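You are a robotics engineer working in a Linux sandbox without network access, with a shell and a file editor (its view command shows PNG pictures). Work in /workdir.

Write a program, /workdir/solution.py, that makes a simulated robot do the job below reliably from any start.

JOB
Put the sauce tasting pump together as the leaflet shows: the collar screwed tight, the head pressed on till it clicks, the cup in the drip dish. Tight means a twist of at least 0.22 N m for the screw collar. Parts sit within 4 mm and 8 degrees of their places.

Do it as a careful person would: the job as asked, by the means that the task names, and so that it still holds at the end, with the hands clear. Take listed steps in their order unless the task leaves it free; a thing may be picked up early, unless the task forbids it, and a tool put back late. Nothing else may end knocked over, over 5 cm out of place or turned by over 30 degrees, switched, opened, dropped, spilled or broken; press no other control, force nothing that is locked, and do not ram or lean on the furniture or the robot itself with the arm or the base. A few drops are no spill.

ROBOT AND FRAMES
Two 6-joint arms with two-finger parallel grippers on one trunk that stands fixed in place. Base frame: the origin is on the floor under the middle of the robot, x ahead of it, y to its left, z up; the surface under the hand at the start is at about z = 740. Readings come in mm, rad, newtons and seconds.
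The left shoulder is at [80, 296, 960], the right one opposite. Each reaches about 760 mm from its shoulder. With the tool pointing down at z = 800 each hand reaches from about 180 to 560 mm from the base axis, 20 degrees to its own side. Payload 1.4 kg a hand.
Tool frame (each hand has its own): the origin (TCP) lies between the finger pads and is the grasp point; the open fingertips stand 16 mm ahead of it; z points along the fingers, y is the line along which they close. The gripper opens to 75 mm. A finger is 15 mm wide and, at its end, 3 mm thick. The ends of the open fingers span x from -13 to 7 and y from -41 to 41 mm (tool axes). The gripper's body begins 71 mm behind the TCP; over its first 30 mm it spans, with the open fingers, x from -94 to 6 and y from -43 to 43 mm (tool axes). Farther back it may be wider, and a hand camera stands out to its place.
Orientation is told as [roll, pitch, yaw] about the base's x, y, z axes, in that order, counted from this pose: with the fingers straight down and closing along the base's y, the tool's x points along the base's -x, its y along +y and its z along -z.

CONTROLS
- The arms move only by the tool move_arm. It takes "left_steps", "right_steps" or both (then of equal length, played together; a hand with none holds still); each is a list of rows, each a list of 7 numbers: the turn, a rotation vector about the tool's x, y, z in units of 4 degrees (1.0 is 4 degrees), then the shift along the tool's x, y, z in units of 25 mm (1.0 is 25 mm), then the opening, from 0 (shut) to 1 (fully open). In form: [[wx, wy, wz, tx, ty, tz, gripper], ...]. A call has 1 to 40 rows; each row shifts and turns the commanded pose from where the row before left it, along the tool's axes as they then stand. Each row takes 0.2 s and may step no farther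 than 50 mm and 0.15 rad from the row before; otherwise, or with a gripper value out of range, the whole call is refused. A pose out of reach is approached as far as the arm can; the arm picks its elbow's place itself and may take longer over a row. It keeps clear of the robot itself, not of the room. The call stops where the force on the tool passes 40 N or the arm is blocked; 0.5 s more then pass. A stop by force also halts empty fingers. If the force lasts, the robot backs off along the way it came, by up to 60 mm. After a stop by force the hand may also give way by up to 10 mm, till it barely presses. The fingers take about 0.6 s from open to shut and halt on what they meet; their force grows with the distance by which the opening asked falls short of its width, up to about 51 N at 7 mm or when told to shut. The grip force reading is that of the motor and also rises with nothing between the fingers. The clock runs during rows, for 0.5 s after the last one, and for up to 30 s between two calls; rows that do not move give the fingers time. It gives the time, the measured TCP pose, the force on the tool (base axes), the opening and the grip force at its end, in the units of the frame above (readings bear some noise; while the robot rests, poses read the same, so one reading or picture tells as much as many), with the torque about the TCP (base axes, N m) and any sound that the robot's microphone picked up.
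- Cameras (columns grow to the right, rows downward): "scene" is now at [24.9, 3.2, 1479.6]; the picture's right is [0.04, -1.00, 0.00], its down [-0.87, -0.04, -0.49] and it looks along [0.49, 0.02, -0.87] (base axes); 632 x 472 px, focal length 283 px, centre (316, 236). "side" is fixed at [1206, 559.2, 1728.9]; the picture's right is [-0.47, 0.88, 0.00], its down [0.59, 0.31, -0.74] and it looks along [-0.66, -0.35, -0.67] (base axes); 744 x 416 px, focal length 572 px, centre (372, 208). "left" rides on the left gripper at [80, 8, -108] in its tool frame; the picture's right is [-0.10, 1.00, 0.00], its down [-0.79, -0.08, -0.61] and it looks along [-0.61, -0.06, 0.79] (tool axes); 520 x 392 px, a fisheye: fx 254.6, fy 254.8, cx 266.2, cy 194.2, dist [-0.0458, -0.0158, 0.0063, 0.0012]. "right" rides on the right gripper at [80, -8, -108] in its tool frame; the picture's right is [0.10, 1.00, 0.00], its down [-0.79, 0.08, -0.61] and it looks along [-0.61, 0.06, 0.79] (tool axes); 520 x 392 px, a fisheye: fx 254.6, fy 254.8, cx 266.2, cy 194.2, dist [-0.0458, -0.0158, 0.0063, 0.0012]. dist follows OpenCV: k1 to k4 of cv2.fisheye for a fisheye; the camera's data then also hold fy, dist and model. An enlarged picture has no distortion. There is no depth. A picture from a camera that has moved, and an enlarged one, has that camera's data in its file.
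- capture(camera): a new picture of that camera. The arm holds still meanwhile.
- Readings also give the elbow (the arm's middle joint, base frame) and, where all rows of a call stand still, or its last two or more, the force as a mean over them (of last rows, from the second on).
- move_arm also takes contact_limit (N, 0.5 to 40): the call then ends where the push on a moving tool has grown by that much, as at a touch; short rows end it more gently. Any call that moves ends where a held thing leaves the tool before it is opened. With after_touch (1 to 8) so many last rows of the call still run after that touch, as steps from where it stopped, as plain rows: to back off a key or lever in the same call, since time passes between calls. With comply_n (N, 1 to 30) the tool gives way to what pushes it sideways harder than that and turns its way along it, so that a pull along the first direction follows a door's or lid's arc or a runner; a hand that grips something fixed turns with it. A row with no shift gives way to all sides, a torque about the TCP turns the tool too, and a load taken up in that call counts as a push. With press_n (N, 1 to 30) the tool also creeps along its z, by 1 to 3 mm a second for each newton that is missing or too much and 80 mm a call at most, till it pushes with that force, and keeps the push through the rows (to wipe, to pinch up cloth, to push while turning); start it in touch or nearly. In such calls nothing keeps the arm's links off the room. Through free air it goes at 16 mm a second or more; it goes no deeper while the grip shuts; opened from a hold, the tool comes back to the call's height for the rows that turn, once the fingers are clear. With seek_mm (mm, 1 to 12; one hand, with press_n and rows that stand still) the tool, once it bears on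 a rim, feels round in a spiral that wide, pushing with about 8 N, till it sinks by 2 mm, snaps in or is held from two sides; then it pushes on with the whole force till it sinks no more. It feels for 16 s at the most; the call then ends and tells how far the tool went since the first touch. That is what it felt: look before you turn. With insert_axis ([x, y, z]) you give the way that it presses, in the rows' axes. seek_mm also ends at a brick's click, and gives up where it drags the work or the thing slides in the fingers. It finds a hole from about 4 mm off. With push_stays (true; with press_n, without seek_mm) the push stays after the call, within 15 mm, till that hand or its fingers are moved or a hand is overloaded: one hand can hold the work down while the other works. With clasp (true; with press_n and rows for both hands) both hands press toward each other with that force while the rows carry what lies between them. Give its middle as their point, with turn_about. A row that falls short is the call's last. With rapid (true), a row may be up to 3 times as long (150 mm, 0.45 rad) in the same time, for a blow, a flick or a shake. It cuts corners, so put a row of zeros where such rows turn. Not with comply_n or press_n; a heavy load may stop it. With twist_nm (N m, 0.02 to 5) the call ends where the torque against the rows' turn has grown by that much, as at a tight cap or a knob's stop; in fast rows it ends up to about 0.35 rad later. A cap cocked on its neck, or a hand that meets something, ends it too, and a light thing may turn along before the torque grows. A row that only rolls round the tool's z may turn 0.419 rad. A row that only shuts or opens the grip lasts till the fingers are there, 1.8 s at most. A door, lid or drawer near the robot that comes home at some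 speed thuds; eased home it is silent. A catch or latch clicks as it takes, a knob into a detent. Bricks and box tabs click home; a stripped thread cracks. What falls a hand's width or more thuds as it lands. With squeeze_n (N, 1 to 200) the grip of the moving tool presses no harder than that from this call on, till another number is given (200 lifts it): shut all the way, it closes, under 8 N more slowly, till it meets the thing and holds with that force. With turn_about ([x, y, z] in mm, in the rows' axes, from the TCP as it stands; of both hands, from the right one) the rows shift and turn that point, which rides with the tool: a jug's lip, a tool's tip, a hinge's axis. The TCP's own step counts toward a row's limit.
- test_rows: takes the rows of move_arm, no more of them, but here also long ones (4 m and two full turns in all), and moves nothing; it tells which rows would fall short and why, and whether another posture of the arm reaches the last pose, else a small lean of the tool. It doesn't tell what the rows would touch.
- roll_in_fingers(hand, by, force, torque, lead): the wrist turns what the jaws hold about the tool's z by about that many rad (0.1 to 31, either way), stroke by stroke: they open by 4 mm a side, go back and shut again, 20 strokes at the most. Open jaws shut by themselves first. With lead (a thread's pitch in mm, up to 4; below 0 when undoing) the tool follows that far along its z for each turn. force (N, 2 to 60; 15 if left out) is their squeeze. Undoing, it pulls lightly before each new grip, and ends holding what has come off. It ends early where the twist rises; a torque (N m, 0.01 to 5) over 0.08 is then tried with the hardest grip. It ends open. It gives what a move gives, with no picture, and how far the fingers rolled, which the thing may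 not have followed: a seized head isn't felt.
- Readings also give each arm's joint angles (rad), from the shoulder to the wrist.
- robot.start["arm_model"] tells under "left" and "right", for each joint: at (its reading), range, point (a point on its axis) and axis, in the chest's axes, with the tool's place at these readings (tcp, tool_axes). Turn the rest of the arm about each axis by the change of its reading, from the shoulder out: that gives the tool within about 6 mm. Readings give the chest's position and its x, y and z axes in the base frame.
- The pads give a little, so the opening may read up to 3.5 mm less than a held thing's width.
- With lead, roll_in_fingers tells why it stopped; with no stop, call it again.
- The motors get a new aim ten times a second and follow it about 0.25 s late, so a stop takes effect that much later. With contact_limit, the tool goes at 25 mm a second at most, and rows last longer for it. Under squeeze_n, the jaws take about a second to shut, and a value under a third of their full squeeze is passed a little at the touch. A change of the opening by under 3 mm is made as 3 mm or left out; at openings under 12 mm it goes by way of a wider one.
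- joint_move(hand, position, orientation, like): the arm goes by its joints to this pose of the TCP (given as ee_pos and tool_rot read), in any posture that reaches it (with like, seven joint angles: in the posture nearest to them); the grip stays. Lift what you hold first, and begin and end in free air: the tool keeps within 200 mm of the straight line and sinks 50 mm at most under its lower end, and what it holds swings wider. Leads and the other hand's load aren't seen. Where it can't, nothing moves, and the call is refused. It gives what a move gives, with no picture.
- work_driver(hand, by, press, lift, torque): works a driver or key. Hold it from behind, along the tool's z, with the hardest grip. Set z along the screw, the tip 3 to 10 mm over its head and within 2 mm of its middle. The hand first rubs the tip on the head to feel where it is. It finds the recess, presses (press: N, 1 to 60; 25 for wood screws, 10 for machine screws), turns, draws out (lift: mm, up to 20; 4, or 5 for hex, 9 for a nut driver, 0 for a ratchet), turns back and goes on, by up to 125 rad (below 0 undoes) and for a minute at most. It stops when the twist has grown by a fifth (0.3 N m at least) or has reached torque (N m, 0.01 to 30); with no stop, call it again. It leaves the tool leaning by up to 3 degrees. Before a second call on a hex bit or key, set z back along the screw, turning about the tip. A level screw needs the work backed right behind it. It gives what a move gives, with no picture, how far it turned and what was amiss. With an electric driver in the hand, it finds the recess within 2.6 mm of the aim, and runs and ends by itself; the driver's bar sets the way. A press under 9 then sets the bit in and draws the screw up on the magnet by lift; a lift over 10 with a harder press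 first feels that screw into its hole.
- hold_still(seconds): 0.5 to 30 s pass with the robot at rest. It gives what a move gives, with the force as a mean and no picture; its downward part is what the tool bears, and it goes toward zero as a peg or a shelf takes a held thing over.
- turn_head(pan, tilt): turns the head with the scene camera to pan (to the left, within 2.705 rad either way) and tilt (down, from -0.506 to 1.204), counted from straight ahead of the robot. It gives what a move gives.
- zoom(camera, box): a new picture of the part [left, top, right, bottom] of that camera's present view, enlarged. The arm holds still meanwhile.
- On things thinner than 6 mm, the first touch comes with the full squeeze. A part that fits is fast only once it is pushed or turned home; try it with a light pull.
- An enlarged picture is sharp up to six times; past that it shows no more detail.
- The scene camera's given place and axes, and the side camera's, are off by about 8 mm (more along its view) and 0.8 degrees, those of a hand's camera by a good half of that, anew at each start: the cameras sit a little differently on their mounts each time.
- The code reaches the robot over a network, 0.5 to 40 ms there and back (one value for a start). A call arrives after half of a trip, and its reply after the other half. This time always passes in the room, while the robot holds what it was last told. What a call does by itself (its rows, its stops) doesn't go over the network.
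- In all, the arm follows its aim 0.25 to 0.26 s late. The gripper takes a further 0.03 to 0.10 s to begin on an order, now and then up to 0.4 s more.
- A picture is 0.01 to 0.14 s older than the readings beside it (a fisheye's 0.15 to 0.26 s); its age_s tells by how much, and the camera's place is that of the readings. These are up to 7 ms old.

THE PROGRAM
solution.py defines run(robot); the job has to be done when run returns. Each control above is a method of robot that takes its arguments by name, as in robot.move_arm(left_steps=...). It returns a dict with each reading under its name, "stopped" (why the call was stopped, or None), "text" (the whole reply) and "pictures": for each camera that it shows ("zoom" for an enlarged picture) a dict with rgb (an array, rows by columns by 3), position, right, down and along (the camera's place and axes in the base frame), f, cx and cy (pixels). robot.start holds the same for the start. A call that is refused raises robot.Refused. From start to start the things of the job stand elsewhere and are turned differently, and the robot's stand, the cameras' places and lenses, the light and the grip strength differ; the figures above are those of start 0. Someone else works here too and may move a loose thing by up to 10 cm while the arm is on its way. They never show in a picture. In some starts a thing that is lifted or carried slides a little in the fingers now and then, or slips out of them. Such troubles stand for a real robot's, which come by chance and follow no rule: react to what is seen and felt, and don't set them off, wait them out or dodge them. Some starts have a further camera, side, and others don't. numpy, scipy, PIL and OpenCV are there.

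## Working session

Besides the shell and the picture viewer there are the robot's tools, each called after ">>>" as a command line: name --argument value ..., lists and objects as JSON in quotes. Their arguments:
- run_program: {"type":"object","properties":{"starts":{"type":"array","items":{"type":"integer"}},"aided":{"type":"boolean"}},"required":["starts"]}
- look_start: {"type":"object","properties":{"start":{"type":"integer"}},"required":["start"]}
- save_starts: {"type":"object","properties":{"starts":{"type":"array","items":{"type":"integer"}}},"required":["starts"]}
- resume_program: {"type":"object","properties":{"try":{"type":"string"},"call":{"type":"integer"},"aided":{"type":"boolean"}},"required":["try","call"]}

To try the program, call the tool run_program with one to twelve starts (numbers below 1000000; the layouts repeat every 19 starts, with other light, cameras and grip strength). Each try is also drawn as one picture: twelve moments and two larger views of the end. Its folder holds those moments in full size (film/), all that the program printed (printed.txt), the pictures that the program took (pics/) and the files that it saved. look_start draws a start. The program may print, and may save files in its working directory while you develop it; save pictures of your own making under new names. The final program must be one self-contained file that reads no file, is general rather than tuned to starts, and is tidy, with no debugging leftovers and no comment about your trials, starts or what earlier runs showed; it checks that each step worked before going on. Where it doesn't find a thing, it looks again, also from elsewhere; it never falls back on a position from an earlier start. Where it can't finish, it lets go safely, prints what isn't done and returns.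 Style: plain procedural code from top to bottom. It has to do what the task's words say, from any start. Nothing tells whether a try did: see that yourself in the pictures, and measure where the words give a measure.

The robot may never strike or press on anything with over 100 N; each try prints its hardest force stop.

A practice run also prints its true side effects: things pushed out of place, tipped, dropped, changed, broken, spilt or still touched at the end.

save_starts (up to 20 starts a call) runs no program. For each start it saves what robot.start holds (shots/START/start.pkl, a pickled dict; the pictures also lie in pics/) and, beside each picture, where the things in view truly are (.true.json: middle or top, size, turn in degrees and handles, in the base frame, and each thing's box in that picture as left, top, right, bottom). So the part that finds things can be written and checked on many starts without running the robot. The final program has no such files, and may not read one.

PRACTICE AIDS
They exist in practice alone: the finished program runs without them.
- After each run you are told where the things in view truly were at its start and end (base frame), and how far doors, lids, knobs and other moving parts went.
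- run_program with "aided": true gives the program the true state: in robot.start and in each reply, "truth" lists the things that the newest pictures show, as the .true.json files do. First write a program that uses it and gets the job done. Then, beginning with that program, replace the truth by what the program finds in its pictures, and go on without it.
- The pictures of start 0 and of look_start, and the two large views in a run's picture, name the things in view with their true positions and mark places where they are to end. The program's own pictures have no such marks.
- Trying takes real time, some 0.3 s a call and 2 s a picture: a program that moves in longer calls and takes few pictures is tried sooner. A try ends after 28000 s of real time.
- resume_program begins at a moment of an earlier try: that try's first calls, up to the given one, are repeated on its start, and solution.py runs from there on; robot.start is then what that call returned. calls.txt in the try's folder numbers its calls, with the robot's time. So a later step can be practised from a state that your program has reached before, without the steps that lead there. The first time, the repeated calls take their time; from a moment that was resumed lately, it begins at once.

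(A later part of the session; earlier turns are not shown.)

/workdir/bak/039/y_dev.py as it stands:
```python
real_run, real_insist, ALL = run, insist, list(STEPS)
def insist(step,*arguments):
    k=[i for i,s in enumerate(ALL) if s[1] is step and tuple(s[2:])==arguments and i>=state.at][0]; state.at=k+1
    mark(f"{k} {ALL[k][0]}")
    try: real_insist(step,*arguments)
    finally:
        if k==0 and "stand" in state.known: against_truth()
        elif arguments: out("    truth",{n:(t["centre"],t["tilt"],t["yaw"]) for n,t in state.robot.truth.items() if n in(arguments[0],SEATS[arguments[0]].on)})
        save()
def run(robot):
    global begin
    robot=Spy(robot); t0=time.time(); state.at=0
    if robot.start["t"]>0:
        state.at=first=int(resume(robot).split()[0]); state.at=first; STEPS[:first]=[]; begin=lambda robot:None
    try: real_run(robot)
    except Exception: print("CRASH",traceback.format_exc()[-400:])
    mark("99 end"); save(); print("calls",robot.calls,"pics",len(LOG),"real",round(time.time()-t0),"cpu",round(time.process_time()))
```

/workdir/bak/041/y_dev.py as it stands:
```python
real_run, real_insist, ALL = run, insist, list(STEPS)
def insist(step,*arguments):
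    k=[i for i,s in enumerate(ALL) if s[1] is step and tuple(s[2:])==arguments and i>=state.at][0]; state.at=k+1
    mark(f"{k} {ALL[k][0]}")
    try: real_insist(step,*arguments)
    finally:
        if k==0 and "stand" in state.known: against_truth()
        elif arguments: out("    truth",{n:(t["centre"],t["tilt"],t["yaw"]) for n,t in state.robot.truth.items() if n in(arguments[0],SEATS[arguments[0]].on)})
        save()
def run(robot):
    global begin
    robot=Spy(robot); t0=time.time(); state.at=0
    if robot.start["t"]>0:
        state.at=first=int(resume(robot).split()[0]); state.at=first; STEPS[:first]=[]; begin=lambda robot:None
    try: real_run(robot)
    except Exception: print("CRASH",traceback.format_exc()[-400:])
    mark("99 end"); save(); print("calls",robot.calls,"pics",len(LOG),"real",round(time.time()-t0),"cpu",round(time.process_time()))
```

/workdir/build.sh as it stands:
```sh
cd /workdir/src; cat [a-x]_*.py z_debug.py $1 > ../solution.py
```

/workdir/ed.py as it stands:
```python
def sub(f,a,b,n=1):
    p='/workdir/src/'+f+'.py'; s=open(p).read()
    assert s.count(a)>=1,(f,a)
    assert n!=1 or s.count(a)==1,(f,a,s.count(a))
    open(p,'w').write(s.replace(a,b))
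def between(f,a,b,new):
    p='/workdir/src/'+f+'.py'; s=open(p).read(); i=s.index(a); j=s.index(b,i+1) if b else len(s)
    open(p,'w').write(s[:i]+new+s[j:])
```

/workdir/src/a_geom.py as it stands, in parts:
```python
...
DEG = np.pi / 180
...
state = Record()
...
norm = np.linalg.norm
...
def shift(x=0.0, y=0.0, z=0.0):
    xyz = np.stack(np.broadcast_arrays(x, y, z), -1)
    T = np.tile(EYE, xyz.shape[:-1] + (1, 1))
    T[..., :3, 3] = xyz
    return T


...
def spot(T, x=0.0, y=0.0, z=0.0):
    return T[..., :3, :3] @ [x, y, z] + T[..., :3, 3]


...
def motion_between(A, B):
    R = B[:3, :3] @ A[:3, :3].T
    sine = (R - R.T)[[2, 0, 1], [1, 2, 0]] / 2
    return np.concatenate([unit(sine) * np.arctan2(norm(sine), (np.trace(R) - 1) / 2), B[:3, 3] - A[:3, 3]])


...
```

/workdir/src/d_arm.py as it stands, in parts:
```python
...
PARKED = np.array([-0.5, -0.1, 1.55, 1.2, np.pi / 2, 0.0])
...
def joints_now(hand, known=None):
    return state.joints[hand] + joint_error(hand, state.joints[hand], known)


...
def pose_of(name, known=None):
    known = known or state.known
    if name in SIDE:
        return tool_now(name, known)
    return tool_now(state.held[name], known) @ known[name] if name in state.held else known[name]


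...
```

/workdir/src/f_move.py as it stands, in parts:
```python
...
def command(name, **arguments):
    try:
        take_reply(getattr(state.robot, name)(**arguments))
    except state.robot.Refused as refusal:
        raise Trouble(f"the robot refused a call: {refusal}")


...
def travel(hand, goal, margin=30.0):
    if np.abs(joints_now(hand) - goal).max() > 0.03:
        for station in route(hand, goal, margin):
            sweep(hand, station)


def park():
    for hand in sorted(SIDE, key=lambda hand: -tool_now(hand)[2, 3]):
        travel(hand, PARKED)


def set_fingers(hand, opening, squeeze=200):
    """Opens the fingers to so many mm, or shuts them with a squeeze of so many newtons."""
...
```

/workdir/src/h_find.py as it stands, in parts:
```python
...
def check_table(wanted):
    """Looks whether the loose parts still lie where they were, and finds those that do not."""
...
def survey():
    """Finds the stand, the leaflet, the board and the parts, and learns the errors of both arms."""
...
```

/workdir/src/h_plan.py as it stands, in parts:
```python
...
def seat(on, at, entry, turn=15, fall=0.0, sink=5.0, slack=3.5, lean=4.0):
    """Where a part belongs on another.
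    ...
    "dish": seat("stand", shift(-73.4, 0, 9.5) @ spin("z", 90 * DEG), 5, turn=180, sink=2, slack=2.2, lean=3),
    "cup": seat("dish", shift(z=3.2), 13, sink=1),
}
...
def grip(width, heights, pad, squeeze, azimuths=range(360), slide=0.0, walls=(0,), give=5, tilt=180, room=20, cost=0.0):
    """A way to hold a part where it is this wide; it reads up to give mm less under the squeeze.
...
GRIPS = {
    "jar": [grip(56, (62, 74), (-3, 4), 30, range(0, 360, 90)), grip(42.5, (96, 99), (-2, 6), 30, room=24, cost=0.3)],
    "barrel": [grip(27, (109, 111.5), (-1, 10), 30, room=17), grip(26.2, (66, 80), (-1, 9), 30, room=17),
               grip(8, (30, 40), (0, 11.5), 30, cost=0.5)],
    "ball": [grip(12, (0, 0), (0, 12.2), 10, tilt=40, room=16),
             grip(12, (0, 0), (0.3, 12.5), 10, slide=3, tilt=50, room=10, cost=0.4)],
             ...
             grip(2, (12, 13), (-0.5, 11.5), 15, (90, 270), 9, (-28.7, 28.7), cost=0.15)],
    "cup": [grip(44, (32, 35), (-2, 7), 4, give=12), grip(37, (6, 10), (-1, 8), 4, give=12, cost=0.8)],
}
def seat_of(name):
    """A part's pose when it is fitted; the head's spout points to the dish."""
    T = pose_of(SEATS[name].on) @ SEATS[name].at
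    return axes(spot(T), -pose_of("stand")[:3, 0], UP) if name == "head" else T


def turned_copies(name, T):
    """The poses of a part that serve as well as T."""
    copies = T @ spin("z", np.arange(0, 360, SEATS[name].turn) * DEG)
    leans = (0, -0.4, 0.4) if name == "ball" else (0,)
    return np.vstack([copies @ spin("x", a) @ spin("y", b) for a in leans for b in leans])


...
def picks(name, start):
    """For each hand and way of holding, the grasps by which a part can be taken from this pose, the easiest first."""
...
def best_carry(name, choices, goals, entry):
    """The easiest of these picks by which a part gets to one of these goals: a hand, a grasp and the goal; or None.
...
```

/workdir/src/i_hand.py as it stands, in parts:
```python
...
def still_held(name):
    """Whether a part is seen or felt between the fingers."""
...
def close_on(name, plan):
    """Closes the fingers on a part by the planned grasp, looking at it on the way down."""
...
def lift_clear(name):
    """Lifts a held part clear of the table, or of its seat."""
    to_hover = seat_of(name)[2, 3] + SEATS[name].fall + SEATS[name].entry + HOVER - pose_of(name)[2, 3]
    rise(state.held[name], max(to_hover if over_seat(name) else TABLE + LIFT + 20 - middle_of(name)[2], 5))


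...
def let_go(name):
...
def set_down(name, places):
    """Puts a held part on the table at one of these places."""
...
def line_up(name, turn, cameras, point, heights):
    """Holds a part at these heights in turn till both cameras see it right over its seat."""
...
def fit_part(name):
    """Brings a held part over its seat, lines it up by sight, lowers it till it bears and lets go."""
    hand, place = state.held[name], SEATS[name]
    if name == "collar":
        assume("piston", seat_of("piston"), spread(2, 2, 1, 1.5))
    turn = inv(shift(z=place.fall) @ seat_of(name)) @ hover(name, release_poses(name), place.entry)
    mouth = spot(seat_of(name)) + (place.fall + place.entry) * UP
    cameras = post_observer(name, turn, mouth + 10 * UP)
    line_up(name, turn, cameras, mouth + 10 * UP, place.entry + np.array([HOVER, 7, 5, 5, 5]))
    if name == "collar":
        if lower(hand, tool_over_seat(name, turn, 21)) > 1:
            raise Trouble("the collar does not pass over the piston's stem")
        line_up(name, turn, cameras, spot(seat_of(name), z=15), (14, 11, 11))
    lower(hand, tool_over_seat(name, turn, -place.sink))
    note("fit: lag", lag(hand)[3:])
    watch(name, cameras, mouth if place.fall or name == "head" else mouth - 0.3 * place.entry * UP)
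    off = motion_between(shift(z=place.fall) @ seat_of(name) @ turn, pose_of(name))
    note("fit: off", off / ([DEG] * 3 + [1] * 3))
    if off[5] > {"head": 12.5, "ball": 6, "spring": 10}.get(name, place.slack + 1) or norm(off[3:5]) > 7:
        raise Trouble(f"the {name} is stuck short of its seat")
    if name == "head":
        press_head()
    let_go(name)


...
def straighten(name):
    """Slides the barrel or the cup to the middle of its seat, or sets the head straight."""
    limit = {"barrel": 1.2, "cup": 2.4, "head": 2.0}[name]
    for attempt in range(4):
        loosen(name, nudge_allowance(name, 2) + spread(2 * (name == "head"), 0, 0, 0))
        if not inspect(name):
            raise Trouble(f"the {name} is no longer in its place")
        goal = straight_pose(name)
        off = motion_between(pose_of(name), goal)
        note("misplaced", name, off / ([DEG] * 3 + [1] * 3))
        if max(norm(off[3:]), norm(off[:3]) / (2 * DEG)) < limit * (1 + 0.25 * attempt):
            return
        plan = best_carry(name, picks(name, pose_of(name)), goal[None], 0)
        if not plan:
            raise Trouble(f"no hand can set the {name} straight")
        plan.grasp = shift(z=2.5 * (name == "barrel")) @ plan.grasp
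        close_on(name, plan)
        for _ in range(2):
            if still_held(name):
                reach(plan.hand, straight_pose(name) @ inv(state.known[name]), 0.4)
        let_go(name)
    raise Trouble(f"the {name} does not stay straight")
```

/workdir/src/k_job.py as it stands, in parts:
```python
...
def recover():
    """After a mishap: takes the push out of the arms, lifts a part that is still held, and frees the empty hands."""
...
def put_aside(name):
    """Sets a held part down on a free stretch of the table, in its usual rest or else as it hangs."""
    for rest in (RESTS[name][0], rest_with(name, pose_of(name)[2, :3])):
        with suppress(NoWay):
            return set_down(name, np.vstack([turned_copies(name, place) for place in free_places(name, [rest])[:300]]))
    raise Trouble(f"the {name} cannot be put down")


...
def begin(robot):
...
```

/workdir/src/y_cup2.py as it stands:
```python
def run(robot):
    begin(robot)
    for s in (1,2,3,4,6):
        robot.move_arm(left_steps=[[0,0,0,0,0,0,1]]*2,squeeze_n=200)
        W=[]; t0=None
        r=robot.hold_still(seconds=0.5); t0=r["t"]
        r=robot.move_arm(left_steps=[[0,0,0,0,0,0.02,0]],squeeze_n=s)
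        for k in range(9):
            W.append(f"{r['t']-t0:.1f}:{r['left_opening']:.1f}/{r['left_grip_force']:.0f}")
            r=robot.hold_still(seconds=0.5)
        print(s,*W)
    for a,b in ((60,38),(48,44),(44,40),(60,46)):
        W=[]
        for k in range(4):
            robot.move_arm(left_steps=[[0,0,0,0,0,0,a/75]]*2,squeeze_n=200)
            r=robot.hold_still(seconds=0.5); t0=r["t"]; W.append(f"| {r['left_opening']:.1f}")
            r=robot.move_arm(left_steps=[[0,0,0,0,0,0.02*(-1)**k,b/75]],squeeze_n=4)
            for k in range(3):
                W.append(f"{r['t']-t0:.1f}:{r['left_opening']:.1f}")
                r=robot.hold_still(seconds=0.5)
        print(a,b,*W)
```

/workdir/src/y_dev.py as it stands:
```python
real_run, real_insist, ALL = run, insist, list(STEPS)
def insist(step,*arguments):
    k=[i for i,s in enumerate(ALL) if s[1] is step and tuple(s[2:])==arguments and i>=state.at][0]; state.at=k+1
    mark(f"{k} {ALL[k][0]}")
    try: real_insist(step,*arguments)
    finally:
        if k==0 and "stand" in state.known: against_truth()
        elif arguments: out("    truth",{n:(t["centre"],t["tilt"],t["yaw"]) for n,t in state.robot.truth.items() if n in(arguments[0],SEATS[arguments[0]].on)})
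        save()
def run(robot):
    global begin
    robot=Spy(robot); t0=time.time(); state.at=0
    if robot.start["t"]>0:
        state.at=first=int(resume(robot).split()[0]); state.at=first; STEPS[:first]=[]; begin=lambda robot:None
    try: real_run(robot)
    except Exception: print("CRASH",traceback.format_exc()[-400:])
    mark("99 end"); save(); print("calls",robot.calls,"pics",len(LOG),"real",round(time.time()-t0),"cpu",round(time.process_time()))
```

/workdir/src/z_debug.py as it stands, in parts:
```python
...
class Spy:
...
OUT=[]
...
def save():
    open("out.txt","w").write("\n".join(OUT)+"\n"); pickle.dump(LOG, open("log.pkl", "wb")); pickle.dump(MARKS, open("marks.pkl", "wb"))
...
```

```bash
cd /workdir; cat > src/y_cup.py <<'E'
def run(robot):
    robot=Spy(robot); begin(robot); survey(); name="cup"
    GRIPS["cup"]=[grip(44,(32,35),(-2,7),2,give=12)]
    for k in range(4):
        want=(25,50)[k%2]; n0=len(OUT)
        globals()["drawbacks"]=lambda name,hand,start,grasps: np.abs(np.degrees(np.arccos(-(start@grasps)[:,2,2]))-want)/20
        try:
            check_table(name); start=pose_of(name)
            plan=best_carry(name,picks(name,start),turned_copies(name,start),15)
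            if not plan: print("no plan"); continue
            close_on(name,plan); hand=plan.hand; g=lambda:f"{state.width[hand]}/{state.reply[hand+'_grip_force']}"
            w=[g()]; lift_clear(name); w+=[g()]; ok=still_held(name); h0=state.known[name]; q=joints_now(hand)
            for _ in range(2): travel(hand,PARKED); travel(hand,q)
            w.append(g()); ok2=still_held(name); m=motion_between(h0,state.known[name])
            print(hand,round(np.degrees(np.arccos(-(start@plan.grasp)[2,2]))),*w,ok,ok2,"slip",round(norm(m[:3])/DEG,1),round(norm(m[3:]),1))
            set_down(name,turned_copies(name,start))
        except Trouble as t: print(want,"TROUBLE",str(t)[:120]); recover()
        for o in OUT[n0:]:
            if "!!" in o: print(o[:40],o[-18:])
        for n in list(state.held):
            with suppress(Trouble): put_aside(n)
    check_table(name); start=pose_of(name)
    plan=best_carry(name,picks(name,start),turned_copies(name,start),15)
    close_on(name,plan); hand=plan.hand
    modes={"S2":(0,2),"S1":(0,1)}
    for label,(o,s) in modes.items():
        W=[]; t0=state.reply["t"]
        for k in range(28):
            set_fingers(hand,58+k%4); n0=len(OUT)
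            set_fingers(hand,o,s); a=state.width[hand]
            command("hold_still",seconds=1.0)
            W.append(f"{state.width[hand]:.1f}/{state.reply[hand+'_grip_force']:.0f}"+("*" if abs(a-state.width[hand])>0.5 else "")+("CRACK" if any("crack" in x for x in OUT[n0:]) else "")+("!" if len(OUT)>n0 else ""))
        print(label," ".join(W))
    let_go(name); park(); save()
E
sh build.sh y_cup.py
```

```text
(no output)
```

>>> run_program --starts '[133,131,138,130]'

```text
start 133: the program ran to its end; ended at 713 s after 526 calls; force stops 0; side effects: none; picture: runs/044_start133/film.png
truly, at the start (base frame, mm): square pump jar middle [346.0, -279.0, 792.0], turned 164.0 degrees; pump barrel middle [432.0, 206.0, 761.0], turned 148.0 degrees; valve ball middle [296.0, 395.0, 746.0], turned 151.0 degrees; pump spring middle [536.0, 251.0, 758.0], turned 106.0 degrees; pump piston middle [346.0, 345.0, 781.0], turned -146.0 degrees; drip dish middle [320.0, 47.0, 748.0], turned 77.0 degrees; tasting cup middle [528.0, -211.0, 758.0], turned -43.0 degrees; screw collar middle [654.0, -68.0, 754.0], turned -55.0 degrees; pump head middle [322.0, 196.0, 762.0], turned -109.0 degrees; drying board middle [420.0, 295.0, 767.0], turned -90.0 degrees; pump stand middle [458.0, 50.0, 760.0], turned -90.0 degrees; pump leaflet middle [668.0, 262.0, 873.0], turned -91.0 degrees
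truly, at the end (base frame, mm): square pump jar middle [346.0, -279.0, 792.0], turned 164.0 degrees; pump barrel middle [432.0, 206.0, 761.0], turned 148.0 degrees; valve ball middle [296.0, 395.0, 746.0], turned 151.0 degrees; pump spring middle [536.0, 251.0, 758.0], turned 106.0 degrees; pump piston middle [346.0, 345.0, 781.0], turned -146.0 degrees; drip dish middle [320.0, 47.0, 748.0], turned 77.0 degrees; tasting cup middle [546.0, -201.0, 758.0], turned -77.0 degrees; screw collar middle [654.0, -68.0, 754.0], turned -55.0 degrees; pump head middle [322.0, 196.0, 762.0], turned -109.0 degrees; drying board middle [420.0, 295.0, 767.0], turned -90.0 degrees; pump leaflet middle [668.0, 262.0, 873.0], turned -91.0 degrees
right 25 40.0/2.1 40.0/2.4 40.0/1.9 True True slip 1.9 0.3
right 50 38.9/2.6 38.9/3.4 38.9/3.0 True True slip 0.0 0.1
right 25 38.5/3.2 38.5/3.4 38.5/3.3 True True slip 4.5 2.6
50 TROUBLE the right arm was stopped: stopped in row 10 (right hand): the held thing left the tool; the commanded pose is now the m
   !! 297 move_arm stopped in row 10 (ri he measured one []
S2 38.5/4 40.0/3 41.4/2 36.7/6 38.5/3 37.1/4 37.8/4 39.2/2 39.6/2 40.0/2 37.8/3 39.2/1 39.6/2 40.0/1 39.2/2 39.6/2 39.2/2 35.6/6 37.4/4 39.2/2 39.6/2 40.0/1 37.8/3 39.2/2 36.4/5 38.2/3 39.2/2 39.6/2
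S1 41.8/1 40.0/2 39.6/2 41.8/1 38.2/3 40.3/1 40.7/1 41.8/1 40.3/1 40.3/1 41.8/2 41.8/1 42.1/1 41.0/0 39.6/1 39.6/2 40.0/1 40.3/1 41.4/1 39.6/1 40.0/2 40.3/2 41.4/1 39.6/1 40.0/2 41.0/1 39.2/2 39.6/2

start 131: the program ran to its end; ended at 794 s after 561 calls; force stops 0; side effects: pump cup broken; picture: runs/044_start131/film.png
truly, at the start (base frame, mm): square pump jar middle [330.0, -150.0, 792.0], turned 25.0 degrees; pump barrel middle [277.0, 470.0, 753.0], turned -84.0 degrees; valve ball middle [495.0, 174.0, 746.0], turned 154.0 degrees; pump spring middle [255.0, 174.0, 758.0], turned -118.0 degrees; pump piston middle [263.0, 89.0, 773.0], turned -158.0 degrees; drip dish middle [249.0, -12.0, 748.0], turned 43.0 degrees; tasting cup middle [476.0, -274.0, 758.0], turned 71.0 degrees; screw collar middle [561.0, -195.0, 754.0], turned -118.0 degrees; pump head middle [394.0, 204.0, 762.0], turned 32.0 degrees; drying board middle [381.0, 310.0, 767.0], turned -88.0 degrees; pump stand middle [408.0, 50.0, 760.0], turned -90.0 degrees; pump leaflet middle [614.0, 290.0, 873.0], turned -90.0 degrees
truly, at the end (base frame, mm): square pump jar middle [330.0, -150.0, 792.0], turned 25.0 degrees; pump barrel middle [277.0, 470.0, 753.0], turned -84.0 degrees; valve ball middle [495.0, 174.0, 746.0], turned 154.0 degrees; pump spring middle [255.0, 174.0, 758.0], turned -118.0 degrees; pump piston middle [263.0, 89.0, 773.0], turned -158.0 degrees; drip dish middle [249.0, -12.0, 748.0], turned 43.0 degrees; tasting cup middle [528.0, -269.0, 758.0], turned 95.0 degrees; screw collar middle [561.0, -195.0, 754.0], turned -118.0 degrees; pump head middle [394.0, 204.0, 762.0], turned 32.0 degrees; drying board middle [381.0, 310.0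, 767.0], turned -88.0 degrees; pump leaflet middle [614.0, 290.0, 873.0], turned -90.0 degrees
right 25 39.0/3.3 39.1/3.3 39.1/2.9 True True slip 0.2 0.3
right 50 42.2/1.9 42.2/1.5 42.2/1.0 True True slip 0.2 0.2
right 25 38.7/3.4 38.7/3.8 38.7/3.7 True True slip 0.3 0.4
right 50 42.2/1.2 42.2/1.9 42.2/1.6 True True slip 0.8 1.0
S2 37.6/5 41.0/2 41.3/2 39.0/3 38.0/4 40.4/2 37.4/5 39.1/3 38.7/3 33.7/6* 35.0/5 36.7/3 36.7/3 38.1/2 36.1/4 36.0/4 33.5/6CRACK! 37.2/2 35.9/3 35.8/3 35.5/3 37.7/1 38.0/2 35.8/4 35.6/4 37.2/2 35.9/3 35.8/4
S1 36.1/3 37.4/2 37.8/1 38.9/0 37.2/1 38.4/1 38.6/1 38.7/1 31.9/4* 37.4/2 36.0/3 34.6/4 34.8/4 0.0/36 0.0/10 0.0/24 0.0/41 0.0/41 0.0/17 0.0/0 0.0/0 0.0/1 0.0/5 0.0/0 0.0/25 0.0/21 0.0/11 0.0/23

start 138: the program ran to its end; ended at 835 s after 529 calls; force stops 0; side effects: none; picture: runs/044_start138/film.png
truly, at the start (base frame, mm): square pump jar middle [504.0, -321.0, 792.0], turned -172.0 degrees; pump barrel middle [204.0, -10.0, 753.0], turned 5.0 degrees; valve ball middle [364.0, 215.0, 754.0], turned -62.0 degrees; pump spring middle [227.0, 211.0, 758.0], turned 143.0 degrees; pump piston middle [346.0, 344.0, 773.0], turned -109.0 degrees; drip dish middle [195.0, -384.0, 748.0], turned 134.0 degrees; tasting cup middle [467.0, -440.0, 758.0], turned 178.0 degrees; screw collar middle [268.0, -234.0, 754.0], turned 171.0 degrees; pump head middle [383.0, 92.0, 764.0], turned -67.0 degrees; pump stand middle [358.0, -100.0, 760.0], turned -90.0 degrees; drying board middle [356.0, 143.0, 767.0], turned -91.0 degrees; pump leaflet middle [567.0, 144.0, 873.0], turned -92.0 degrees
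truly, at the end (base frame, mm): square pump jar middle [504.0, -321.0, 792.0], turned -172.0 degrees; pump barrel middle [204.0, -10.0, 753.0], turned 5.0 degrees; valve ball middle [364.0, 215.0, 754.0], turned -62.0 degrees; pump spring middle [227.0, 211.0, 758.0], turned 143.0 degrees; pump piston middle [346.0, 344.0, 773.0], turned -109.0 degrees; drip dish middle [195.0, -384.0, 748.0], turned 134.0 degrees; tasting cup middle [485.0, -676.0, 758.0], turned -30.0 degrees; screw collar middle [268.0, -234.0, 754.0], turned 171.0 degrees; pump head middle [383.0, 92.0, 764.0], turned -67.0 degrees
right 25 38.7/3.2 38.7/4.1 38.7/3.3 True True slip 0.2 0.6
right 50 42.3/1.6 42.3/1.9 42.3/1.7 True True slip 0.8 0.9
right 25 38.7/3.2 39.0/3.5 38.7/2.8 True True slip 1.1 0.5
50 TROUBLE the right arm was stopped: stopped in row 7 (right hand): the held thing left the tool; the commanded pose is now the me
   !! 304 move_arm stopped in row 7 (rig he measured one []
S2 42.6/1 38.4/6 42.0/2 42.3/2 42.3/1 40.2/3 41.7/2 39.3/3 38.4/5 40.8/2 41.1/2 37.8/5 37.8/5 39.3/3 37.5/6 0.0/28*! 0.6/0 0.0/25 0.0/0 0.0/0 0.0/36 0.0/32 0.0/2 0.0/30 0.0/31 0.0/31 0.0/12 0.0/0
S1 0.0/45 0.0/45 0.0/7 0.6/0 0.0/44 0.0/40 0.0/11 0.0/36 0.0/45 0.0/45 0.0/0 0.0/29 0.0/0 0.0/17 0.0/0 0.0/45 0.6/0 0.0/32 0.0/2 0.0/0 0.0/44 0.0/40 0.0/7 0.0/45 0.0/0 0.0/27 0.0/22 0.6/0

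start 130: the program ran to its end; ended at 746 s after 543 calls; force stops 0; side effects: none; picture: runs/044_start130/film.png
truly, at the start (base frame, mm): square pump jar middle [341.0, -101.0, 792.0], turned -49.0 degrees; pump barrel middle [366.0, 272.0, 756.0], turned 104.0 degrees; valve ball middle [443.0, 394.0, 754.0], turned 171.0 degrees; pump spring middle [368.0, 368.0, 758.0], turned 99.0 degrees; pump piston middle [365.0, 210.0, 748.0], turned 88.0 degrees; drip dish middle [542.0, -277.0, 748.0], turned -15.0 degrees; tasting cup middle [403.0, -249.0, 758.0], turned 8.0 degrees; screw collar middle [499.0, -183.0, 754.0], turned 22.0 degrees; pump head middle [557.0, 373.0, 764.0], turned 16.0 degrees; drying board middle [496.0, 288.0, 767.0], turned -83.0 degrees; pump stand middle [508.0, 0.0, 760.0], turned -90.0 degrees; pump leaflet middle [720.0, 246.0, 873.0], turned -90.0 degrees
truly, at the end (base frame, mm): square pump jar middle [341.0, -101.0, 792.0], turned -49.0 degrees; pump barrel middle [366.0, 272.0, 756.0], turned 104.0 degrees; valve ball middle [443.0, 394.0, 754.0], turned 171.0 degrees; pump spring middle [368.0, 368.0, 758.0], turned 99.0 degrees; pump piston middle [365.0, 210.0, 748.0], turned 88.0 degrees; drip dish middle [542.0, -277.0, 748.0], turned -15.0 degrees; tasting cup middle [410.0, -251.0, 758.0], turned 58.0 degrees; screw collar middle [499.0, -183.0, 754.0], turned 22.0 degrees; pump head middle [557.0, 373.0, 764.0], turned 16.0 degrees; drying board middle [496.0, 288.0, 767.0], turned -83.0 degrees
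right 25 42.0/1.8 42.0/1.9 42.0/1.9 True True slip 0.9 0.6
right 50 39.6/2.6 39.6/3.3 39.6/3.2 True True slip 0.1 0.3
right 25 42.0/1.9 42.0/1.2 42.0/1.4 True True slip 1.1 0.3
right 50 40.5/1.9 40.5/1.6 40.5/2.9 True True slip 0.1 0.3
S2 39.0/2 36.9/4 37.8/3 39.0/2 36.9/4 36.6/4 39.0/2 36.6/4 39.0/2 36.6/4 38.1/2 36.0/4 35.7/4 37.2/2 38.4/2 37.2/3 37.5/2 38.1/2 38.1/2 37.8/2 37.2/2 37.8/2 38.1/2 35.7/4 37.2/2 37.8/2 35.7/4 37.2/2
S1 40.5/1 37.8/2 38.1/2 39.3/1 39.3/1 37.8/2 38.1/2 39.3/1 39.3/1 37.8/2 38.1/2 39.3/1 39.3/1 37.8/2 38.1/2 39.3/1 40.5/1 37.8/2 38.1/2 39.3/0 39.3/1 37.8/2 38.1/2 39.3/1 39.3/1 38.7/1 37.8/2 40.2/1
```

```bash
cd /workdir; python - <<'E'
from ed import *
sub('h_plan','"cup": seat("dish", shift(z=3.2), 13, sink=1),','"cup": seat("dish", shift(z=3.8), 12.5, sink=0.5),')
sub('h_plan','[grip(44, (32, 35), (-2, 7), 4, give=12), grip(37, (6, 10), (-1, 8), 4, give=12, cost=0.8)]','[grip(44, (32, 35), (-2, 7), 3, give=12), grip(37, (6, 10), (-1, 8), 3, give=12, cost=0.8)]')
sub('i_hand','''        line_up(name, turn, cameras, spot(seat_of(name), z=15), (14, 11, 11))
''','''        line_up(name, turn, cameras, spot(seat_of(name), z=15), (14, 11, 11))
    if name == "cup":
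        line_up(name, turn, cameras, mouth, (3, 3, 3))
''')
sub('i_hand','"cup": 2.4,','"cup": 2.6,')
E
rm src/y_cup2.py; sh build.sh y_dev.py
```

```text
(no output)
```

>>> run_program --starts '[115,134,105,140,141,142,144,145]' --aided true

```text
start 115: the program ran to its end; ended at 1744 s after 1683 calls; force stops 0; side effects: none; picture: runs/045_start115/film.png
truly, at the start (base frame, mm): square pump jar middle [462.0, -265.0, 792.0], turned 147.0 degrees; pump barrel middle [315.0, 197.0, 761.0], turned 48.0 degrees; valve ball middle [229.0, 81.0, 754.0], turned -109.0 degrees; pump spring middle [449.0, 135.0, 758.0], turned 19.0 degrees; pump piston middle [468.0, 27.0, 773.0], turned -121.0 degrees; drip dish middle [309.0, -334.0, 748.0], turned -25.0 degrees; tasting cup middle [542.0, -381.0, 758.0], turned 57.0 degrees; screw collar middle [570.0, -296.0, 754.0], turned 153.0 degrees; pump head middle [439.0, 338.0, 756.0], turned -174.0 degrees; pump stand middle [408.0, -100.0, 760.0], turned -90.0 degrees; drying board middle [311.0, 136.0, 767.0], turned -87.0 degrees; pump leaflet middle [614.0, 140.0, 873.0], turned -90.0 degrees
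truly, at the end (base frame, mm): square pump jar middle [441.0, -99.0, 802.0], turned 90.0 degrees; pump barrel middle [441.0, -99.0, 813.0], turned 6.0 degrees; valve ball middle [441.0, -99.0, 815.0], turned -13.0 degrees; pump spring middle [442.0, -98.0, 832.0], turned 17.0 degrees; pump piston middle [441.0, -99.0, 883.0], turned -166.0 degrees; drip dish middle [368.0, -101.0, 758.0], turned 90.0 degrees; tasting cup middle [370.0, -100.0, 772.0], turned 105.0 degrees; screw collar middle [441.0, -99.0, 858.0], turned -159.0 degrees; pump head middle [412.0, -99.0, 920.0], turned -90.0 degrees; drying board middle [313.0, 136.0, 767.0], turned -86.0 degrees
    253 TROUBLE the left arm was stopped: stopped in row 4 (left hand): the held thing left the tool; the commanded pose is now the measured one
    504 TROUBLE the right arm was stopped: stopped in row 1 (right hand): the held thing left the tool; the commanded pose is now the measured one
calls 1683 pics 287 real 1307 cpu 221

start 134: the program ran to its end; ended at 1718 s after 1594 calls; force stops 0; side effects: none; picture: runs/045_start134/film.png
truly, at the start (base frame, mm): square pump jar middle [462.0, -265.0, 792.0], turned 147.0 degrees; pump barrel middle [315.0, 197.0, 761.0], turned 48.0 degrees; valve ball middle [229.0, 81.0, 754.0], turned -109.0 degrees; pump spring middle [449.0, 135.0, 758.0], turned 19.0 degrees; pump piston middle [468.0, 27.0, 773.0], turned -121.0 degrees; drip dish middle [309.0, -334.0, 748.0], turned -25.0 degrees; tasting cup middle [542.0, -381.0, 758.0], turned 57.0 degrees; screw collar middle [570.0, -296.0, 754.0], turned 153.0 degrees; pump head middle [439.0, 338.0, 756.0], turned -174.0 degrees; drying board middle [311.0, 136.0,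 767.0], turned -87.0 degrees; pump stand middle [408.0, -100.0, 760.0], turned -90.0 degrees; pump leaflet middle [614.0, 140.0, 873.0], turned -90.0 degrees
truly, at the end (base frame, mm): square pump jar middle [441.0, -101.0, 802.0], turned 89.0 degrees; pump barrel middle [440.0, -101.0, 813.0], turned -34.0 degrees; valve ball middle [440.0, -101.0, 815.0], turned -7.0 degrees; pump spring middle [439.0, -101.0, 832.0], turned -18.0 degrees; pump piston middle [440.0, -101.0, 883.0], turned -128.0 degrees; drip dish middle [368.0, -100.0, 758.0], turned 89.0 degrees; tasting cup middle [369.0, -99.0, 772.0], turned -66.0 degrees; screw collar middle [441.0, -101.0, 858.0], turned -14.0 degrees; pump head middle [411.0, -101.0, 920.0], turned -90.0 degrees; drying board middle [313.0, 136.0, 767.0], turned -86.0 degrees
calls 1594 pics 269 real 1262 cpu 196

start 105: the program ran to its end; ended at 2170 s after 1812 calls; force stops 0; side effects: none; picture: runs/045_start105/film.png
truly, at the start (base frame, mm): square pump jar middle [385.0, -275.0, 792.0], turned 171.0 degrees; pump barrel middle [426.0, 308.0, 753.0], turned -123.0 degrees; valve ball middle [354.0, 329.0, 746.0], turned -30.0 degrees; pump spring middle [370.0, 51.0, 758.0], turned -119.0 degrees; pump piston middle [292.0, 100.0, 781.0], turned -78.0 degrees; drip dish middle [369.0, -409.0, 748.0], turned -36.0 degrees; tasting cup middle [505.0, -211.0, 758.0], turned 39.0 degrees; screw collar middle [605.0, -195.0, 754.0], turned 134.0 degrees; pump head middle [242.0, 188.0, 756.0], turned 122.0 degrees; drying board middle [320.0, 195.0, 767.0], turned -90.0 degrees; pump stand middle [358.0, -50.0, 760.0], turned -90.0 degrees; pump leaflet middle [558.0, 163.0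, 873.0], turned -89.0 degrees
truly, at the end (base frame, mm): square pump jar middle [390.0, -50.0, 802.0], turned 179.0 degrees; pump barrel middle [390.0, -50.0, 813.0], turned -29.0 degrees; valve ball middle [390.0, -50.0, 815.0], turned -140.0 degrees; pump spring middle [389.0, -51.0, 832.0], turned -166.0 degrees; pump piston middle [390.0, -50.0, 883.0], turned -156.0 degrees; drip dish middle [318.0, -51.0, 758.0], turned 90.0 degrees; tasting cup middle [319.0, -53.0, 772.0], turned -10.0 degrees; screw collar middle [390.0, -50.0, 858.0], turned -69.0 degrees; pump head middle [362.0, -50.0, 920.0], turned -89.0 degrees; drying board middle [320.0, 195.0, 767.0], turned -90.0 degrees; pump leaflet middle [558.0, 163.0, 873.0], turned -89.0 degrees
    88 TROUBLE the jar is not where it was
    1193 TROUBLE the fingers do not get down to the head
    1219 TROUBLE the fingers do not get down to the head
calls 1812 pics 312 real 1889 cpu 585

start 140: the program ran to its end; ended at 2248 s after 2082 calls; force stops 0; side effects: none; picture: runs/045_start140/film.png
truly, at the start (base frame, mm): square pump jar middle [295.0, -86.0, 792.0], turned 113.0 degrees; pump barrel middle [432.0, 223.0, 761.0], turned 104.0 degrees; valve ball middle [240.0, 76.0, 746.0], turned -46.0 degrees; pump spring middle [258.0, 134.0, 758.0], turned -17.0 degrees; pump piston middle [404.0, 317.0, 781.0], turned -92.0 degrees; drip dish middle [387.0, -211.0, 748.0], turned 68.0 degrees; tasting cup middle [554.0, -213.0, 758.0], turned 137.0 degrees; screw collar middle [560.0, -62.0, 754.0], turned 166.0 degrees; pump head middle [318.0, 493.0, 756.0], turned -143.0 degrees; drying board middle [389.0, 269.0, 767.0], turned -82.0 degrees; pump leaflet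 middle [614.0, 290.0, 873.0], turned -90.0 degrees; pump stand middle [408.0, 50.0, 760.0], turned -90.0 degrees
truly, at the end (base frame, mm): square pump jar middle [440.0, 51.0, 802.0], turned 180.0 degrees; pump barrel middle [441.0, 51.0, 813.0], turned 77.0 degrees; valve ball middle [441.0, 51.0, 815.0], turned 83.0 degrees; pump spring middle [442.0, 51.0, 832.0], turned 50.0 degrees; pump piston middle [440.0, 51.0, 883.0], turned 149.0 degrees; drip dish middle [369.0, 51.0, 758.0], turned 90.0 degrees; tasting cup middle [369.0, 52.0, 772.0], turned 168.0 degrees; screw collar middle [440.0, 51.0, 858.0], turned 171.0 degrees; pump head middle [411.0, 51.0, 920.0], turned -90.0 degrees; drying board middle [389.0, 269.0, 767.0], turned -82.0 degrees; pump leaflet middle [614.0, 290.0, 873.0], turned -90.0 degrees
    1199 TROUBLE the head is not where it was
    1551 TROUBLE the dish does not sit right
    1687 TROUBLE the dish does not sit right
calls 2082 pics 344 real 1637 cpu 313

start 141: the program ran to its end; ended at 1650 s after 1585 calls; force stops 0; side effects: none; picture: runs/045_start141/film.png
truly, at the start (base frame, mm): square pump jar middle [520.0, -301.0, 792.0], turned -129.0 degrees; pump barrel middle [296.0, 14.0, 758.0], turned -85.0 degrees; valve ball middle [229.0, 246.0, 746.0], turned 129.0 degrees; pump spring middle [260.0, -89.0, 758.0], turned 133.0 degrees; pump piston middle [427.0, 73.0, 773.0], turned -165.0 degrees; drip dish middle [310.0, -412.0, 748.0], turned 26.0 degrees; tasting cup middle [366.0, -209.0, 758.0], turned -90.0 degrees; screw collar middle [567.0, -185.0, 754.0], turned 118.0 degrees; pump head middle [416.0, 169.0, 764.0], turned -119.0 degrees; drying board middle [384.0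, 243.0, 767.0], turned -104.0 degrees; pump stand middle [408.0, -50.0, 760.0], turned -90.0 degrees; pump leaflet middle [609.0, 180.0, 873.0], turned -91.0 degrees
truly, at the end (base frame, mm): square pump jar middle [441.0, -51.0, 802.0], turned 0.0 degrees; pump barrel middle [440.0, -51.0, 813.0], turned 129.0 degrees; valve ball middle [440.0, -51.0, 815.0], turned 154.0 degrees; pump spring middle [440.0, -52.0, 832.0], turned 51.0 degrees; pump piston middle [441.0, -51.0, 883.0], turned 114.0 degrees; drip dish middle [369.0, -50.0, 758.0], turned 90.0 degrees; tasting cup middle [370.0, -50.0, 772.0], turned 146.0 degrees; screw collar middle [441.0, -51.0, 858.0], turned 151.0 degrees; pump head middle [412.0, -51.0, 920.0], turned -90.0 degrees; drying board middle [384.0, 243.0, 767.0], turned -104.0 degrees
calls 1585 pics 265 real 1283 cpu 200

start 142: the program ran to its end; ended at 1659 s after 1569 calls; force stops 0; side effects: none; picture: runs/045_start142/film.png
truly, at the start (base frame, mm): square pump jar middle [577.0, -102.0, 792.0], turned 33.0 degrees; pump barrel middle [507.0, 315.0, 756.0], turned -29.0 degrees; valve ball middle [349.0, 190.0, 746.0], turned -65.0 degrees; pump spring middle [379.0, 315.0, 766.0], turned 107.0 degrees; pump piston middle [434.0, 499.0, 773.0], turned 74.0 degrees; drip dish middle [376.0, -71.0, 748.0], turned -110.0 degrees; tasting cup middle [466.0, -104.0, 758.0], turned 2.0 degrees; screw collar middle [301.0, 106.0, 754.0], turned -106.0 degrees; pump head middle [473.0, 228.0, 762.0], turned 96.0 degrees; drying board middle [407.0, 325.0, 767.0], turned -81.0 degrees; pump stand middle [458.0, 100.0, 760.0], turned -90.0 degrees; pump leaflet middle [660.0, 367.0, 873.0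], turned -90.0 degrees
truly, at the end (base frame, mm): square pump jar middle [491.0, 99.0, 802.0], turned 0.0 degrees; pump barrel middle [490.0, 99.0, 813.0], turned 88.0 degrees; valve ball middle [490.0, 99.0, 815.0], turned -118.0 degrees; pump spring middle [489.0, 98.0, 832.0], turned 92.0 degrees; pump piston middle [490.0, 99.0, 883.0], turned 44.0 degrees; drip dish middle [419.0, 99.0, 758.0], turned -90.0 degrees; tasting cup middle [420.0, 101.0, 772.0], turned -124.0 degrees; screw collar middle [491.0, 99.0, 858.0], turned 171.0 degrees; pump head middle [462.0, 99.0, 920.0], turned -90.0 degrees; drying board middle [407.0, 325.0, 767.0], turned -81.0 degrees; pump leaflet middle [660.0, 367.0, 873.0], turned -90.0 degrees
calls 1569 pics 252 real 1266 cpu 211

start 144: the program ran to its end; ended at 1780 s after 1739 calls; force stops 0; side effects: none; picture: runs/045_start144/film.png
truly, at the start (base frame, mm): square pump jar middle [579.0, -314.0, 792.0], turned 1.0 degrees; pump barrel middle [398.0, 317.0, 761.0], turned 52.0 degrees; pump spring middle [285.0, 79.0, 758.0], turned -24.0 degrees; pump piston middle [441.0, 171.0, 781.0], turned 131.0 degrees; drip dish middle [339.0, -183.0, 748.0], turned -151.0 degrees; tasting cup middle [336.0, -89.0, 758.0], turned -100.0 degrees; screw collar middle [597.0, -147.0, 754.0], turned -13.0 degrees; pump head middle [380.0, 456.0, 756.0], turned 106.0 degrees; pump stand middle [458.0, 0.0, 760.0], turned -90.0 degrees; drying board middle [415.0, 224.0, 767.0], turned -91.0 degrees
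truly, at the end (base frame, mm): square pump jar middle [491.0, -1.0, 802.0], turned 0.0 degrees; pump barrel middle [490.0, -1.0, 813.0], turned 71.0 degrees; pump spring middle [490.0, -2.0, 832.0], turned -56.0 degrees; pump piston middle [491.0, -1.0, 883.0], turned 158.0 degrees; drip dish middle [418.0, -1.0, 758.0], turned -90.0 degrees; tasting cup middle [419.0, 1.0, 772.0], turned 119.0 degrees; screw collar middle [491.0, -1.0, 858.0], turned -7.0 degrees; pump head middle [462.0, -1.0, 920.0], turned -91.0 degrees; drying board middle [415.0, 224.0, 767.0], turned -91.0 degrees
calls 1739 pics 281 real 1309 cpu 199

start 145: the program ran to its end; ended at 1937 s after 1733 calls; force stops 0; side effects: none; picture: runs/045_start145/film.png
truly, at the start (base frame, mm): square pump jar middle [402.0, -422.0, 792.0], turned 1.0 degrees; pump barrel middle [428.0, 273.0, 757.0], turned -56.0 degrees; valve ball middle [427.0, 17.0, 746.0], turned -164.0 degrees; pump spring middle [315.0, 33.0, 766.0], turned 20.0 degrees; pump piston middle [468.0, 319.0, 773.0], turned 58.0 degrees; drip dish middle [398.0, -305.0, 748.0], turned -18.0 degrees; tasting cup middle [612.0, -270.0, 758.0], turned -81.0 degrees; screw collar middle [252.0, -104.0, 754.0], turned -66.0 degrees; pump head middle [290.0, 326.0, 756.0], turned -36.0 degrees; drying board middle [370.0, 145.0, 767.0], turned -90.0 degrees; pump stand middle [408.0, -100.0, 760.0], turned -90.0 degrees; pump leaflet middle [609.0, 111.0, 873.0], turned -88.0 degrees
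truly, at the end (base frame, mm): square pump jar middle [439.0, -100.0, 802.0], turned 90.0 degrees; pump barrel middle [440.0, -100.0, 813.0], turned 179.0 degrees; valve ball middle [440.0, -100.0, 815.0], turned 146.0 degrees; pump spring middle [441.0, -100.0, 832.0], turned -1.0 degrees; pump piston middle [439.0, -100.0, 884.0], turned 16.0 degrees; drip dish middle [369.0, -101.0, 758.0], turned -90.0 degrees; tasting cup middle [371.0, -100.0, 772.0], turned 175.0 degrees; screw collar middle [439.0, -100.0, 858.0], turned 93.0 degrees; pump head middle [409.0, -100.0, 919.0], turned -89.0 degrees; drying board middle [370.0, 145.0, 767.0], turned -90.0 degrees
    923 TROUBLE the collar does not sit right
    1259 TROUBLE the dish is not where it was
    1265 TROUBLE no hand can get at the dish
    1319 TROUBLE the dish lies badly in the fingers
    1324 TROUBLE the dish lies badly in the fingers
    1329 TROUBLE the dish lies badly in the fingers
calls 1733 pics 288 real 1493 cpu 295
```

```bash
cd /workdir; cp src/* bak/041/; cat sum.sh cmp.sh; grep -n "truth" runs/045_start144/out.txt | grep ball | cut -c1-200; echo; grep -n "TROUBLE" -B12 -A6 runs/045_start115/out.txt | cut -c1-170
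```

```text
for d in "$@"; do echo "### $d"; grep -vE "^      #|^    off |located .* scene|  File|\^\^|goal cost|width|grasp off|fit: lag" runs/$d/out.txt | sed 's/  */ /g; s/\[ /[/g; s/ at call / @/' | awk '/^==/{printf "\n"} {printf "%s |",substr($0,1,170)}'; echo; done
# compact view of a step: cmp.sh run step [lines]
awk -v s="^== $2 " '$0~s{f=1;print;next} /^==/{f=0} f' runs/$1/out.txt | grep -vE "^  File|\^\^|#[0-9]+ s " | sed 's/  */ /g; s/\[ /[/g' | cut -c1-150 | head -${3:-40}
40:   off truth: {'jar': [2.0, -3.0, 0.0], 'barrel': [-7.0, 1.0, 3.0], 'spring': [-4.0, -0.0, -0.0], 'piston': [-4.0, 1.0, 0.0], 'dish': [-2.0, -3.0, -0.0], 'cup': [-3.0, -1.0, 0.0], 'collar': [-1.0, 
222:    truth {'barrel': ([491.0, 0.0, 813.0], 0, 70.0), 'ball': ([491.0, 0.0, 815.0], 139, 169.0)}

107-      #69 s dish q0.82 sh1.00 s0 d[-0.  -0.  -0.1][ 0.5 -0.2  0.1]
108-      #69 s cup q0.68 sh1.00 s0 d[0.1 0.1 0. ][0.6 0.2 0.1]
109-      #70 l board q0.67 sh0.65 s2 d[ 0.5 -0.1 -0.9][2.3 1.6 1.4]
110-      #70 l barrel q0.86 sh0.79 s1 d[ 0.4 -0.6 -0. ][ 2.   1.3 -3.2]
111-      #71 l ball q0.58 sh1.00 s0 d[-0.  -0.  -0.1][ 2.   0.6 -1.8]
112-      #72 l ball q0.59 sh1.00 s2 d[ 0.2  0.5 -7.1][-1.1 -0.4  1.4]
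113-      #73 l ball q0.65 sh1.00 s1 d[ 0.1  0.1 -2.2][-0.8 -0.3  0.8]
114-    take: missing 0.5 lag [ 1.3  -1.87 -5.87]
115-      #74 l ball q0.19 sh1.00 s12 d[ 0.6  0.4 -0.9][-4.2  4.2 -0.1]
116-    width 10.0 force 20.0
117-    grasp off [-0.4   0.01  0.12 -0.14  1.05  0.22]
118-   !! 253 move_arm stopped in row 4 (left hand): the held thing left the tool; the commanded pose is now the measured one []
119:    TROUBLE the left arm was stopped: stopped in row 4 (left hand): the held thing left the tool; the commanded pose is now the measured one
120-      #76 s barrel q0.54 sh1.00 s4 d[ 0.3 -0.1  0.2][3.1 1.1 0.5]
121-      #77 s barrel q0.82 sh1.00 s20 d[ 2.7 -2.3  3.6][3.6 2.2 2.2]
122-      #77 s spring q0.51 sh1.00 s0 d[ 0. -0.  0.][0.1 0.2 0. ]
123-      #77 s piston q0.88 sh1.00 s0 d[-0.  -0.1 -0. ][ 0.  -0.  -0.1]
124-      #77 s collar q0.84 sh1.00 s0 d[0.  0.  0.1][ 0.2 -0.  -0.2]
125-      #77 s head q0.85 sh1.00 s0 d[ 0.  0. -0.][-0. -0.  0.]
--
222-    grasp off [-0.54  0.19 -0.39  0.57  1.84  5.14]
223-      #117 r ball q0.67 sh0.73 s0 d[-1.  0.  0.][-0.2 -1.6 -1. ]
224-    goal cost 0.09
225-      #118 r ball q0.79 sh0.73 s0 d[ 0.2  0.3 -0. ][-0.3  0.2 -0.6]
226-    goal cost 0.08
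227-      #119 r barrel q0.62 sh0.80 s0 d[-0.  -0.1 -0. ][-0.3  0.2  0.3]
228-      #119 r ball q0.72 sh0.77 s0 d[ 0.1  0.1 -0. ][-0.2  0.1 -0.2]
229-   !! 502 hold_still None ['heard: thud']
230-      #120 l barrel q0.78 sh0.69 s2 d[0.  0.2 0.1][ 2.1 -0.9  1.2]
231-      #120 l ball q0.00 sh0.00 s0 d[0. 0. 0.][0. 0. 0.]
232-    off [ 0.09 -0.08 -0.   -0.37  0.38  1.62]
233-   !! 504 move_arm stopped in row 1 (right hand): the held thing left the tool; the commanded pose is now the measured one []
234:    TROUBLE the right arm was stopped: stopped in row 1 (right hand): the held thing left the tool; the commanded pose is now the measured one
235-      #121 l barrel q0.90 sh1.00 s1 d[-0.   0.3  0. ][ 3.3 -2.5  2. ]
236-      #121 l ball q1.00 sh1.00 s0 d[ 0.  0. -0.][-0.3  0.1  0.4]
237-    in seat [ 0.   -0.01 -0.    0.2   0.22  0.13]
238-    truth {'barrel': ([444.0, -102.0, 813.0], 0, 8.0), 'ball': ([444.0, -102.0, 815.0], 112, -18.0)}
239-== 5 the spring in the barrel at call 514 t 539
240-      #123 s spring q0.51 sh1.00 s0 d[ 0.  -0.1 -0.1][-0.  0. -0.]
```

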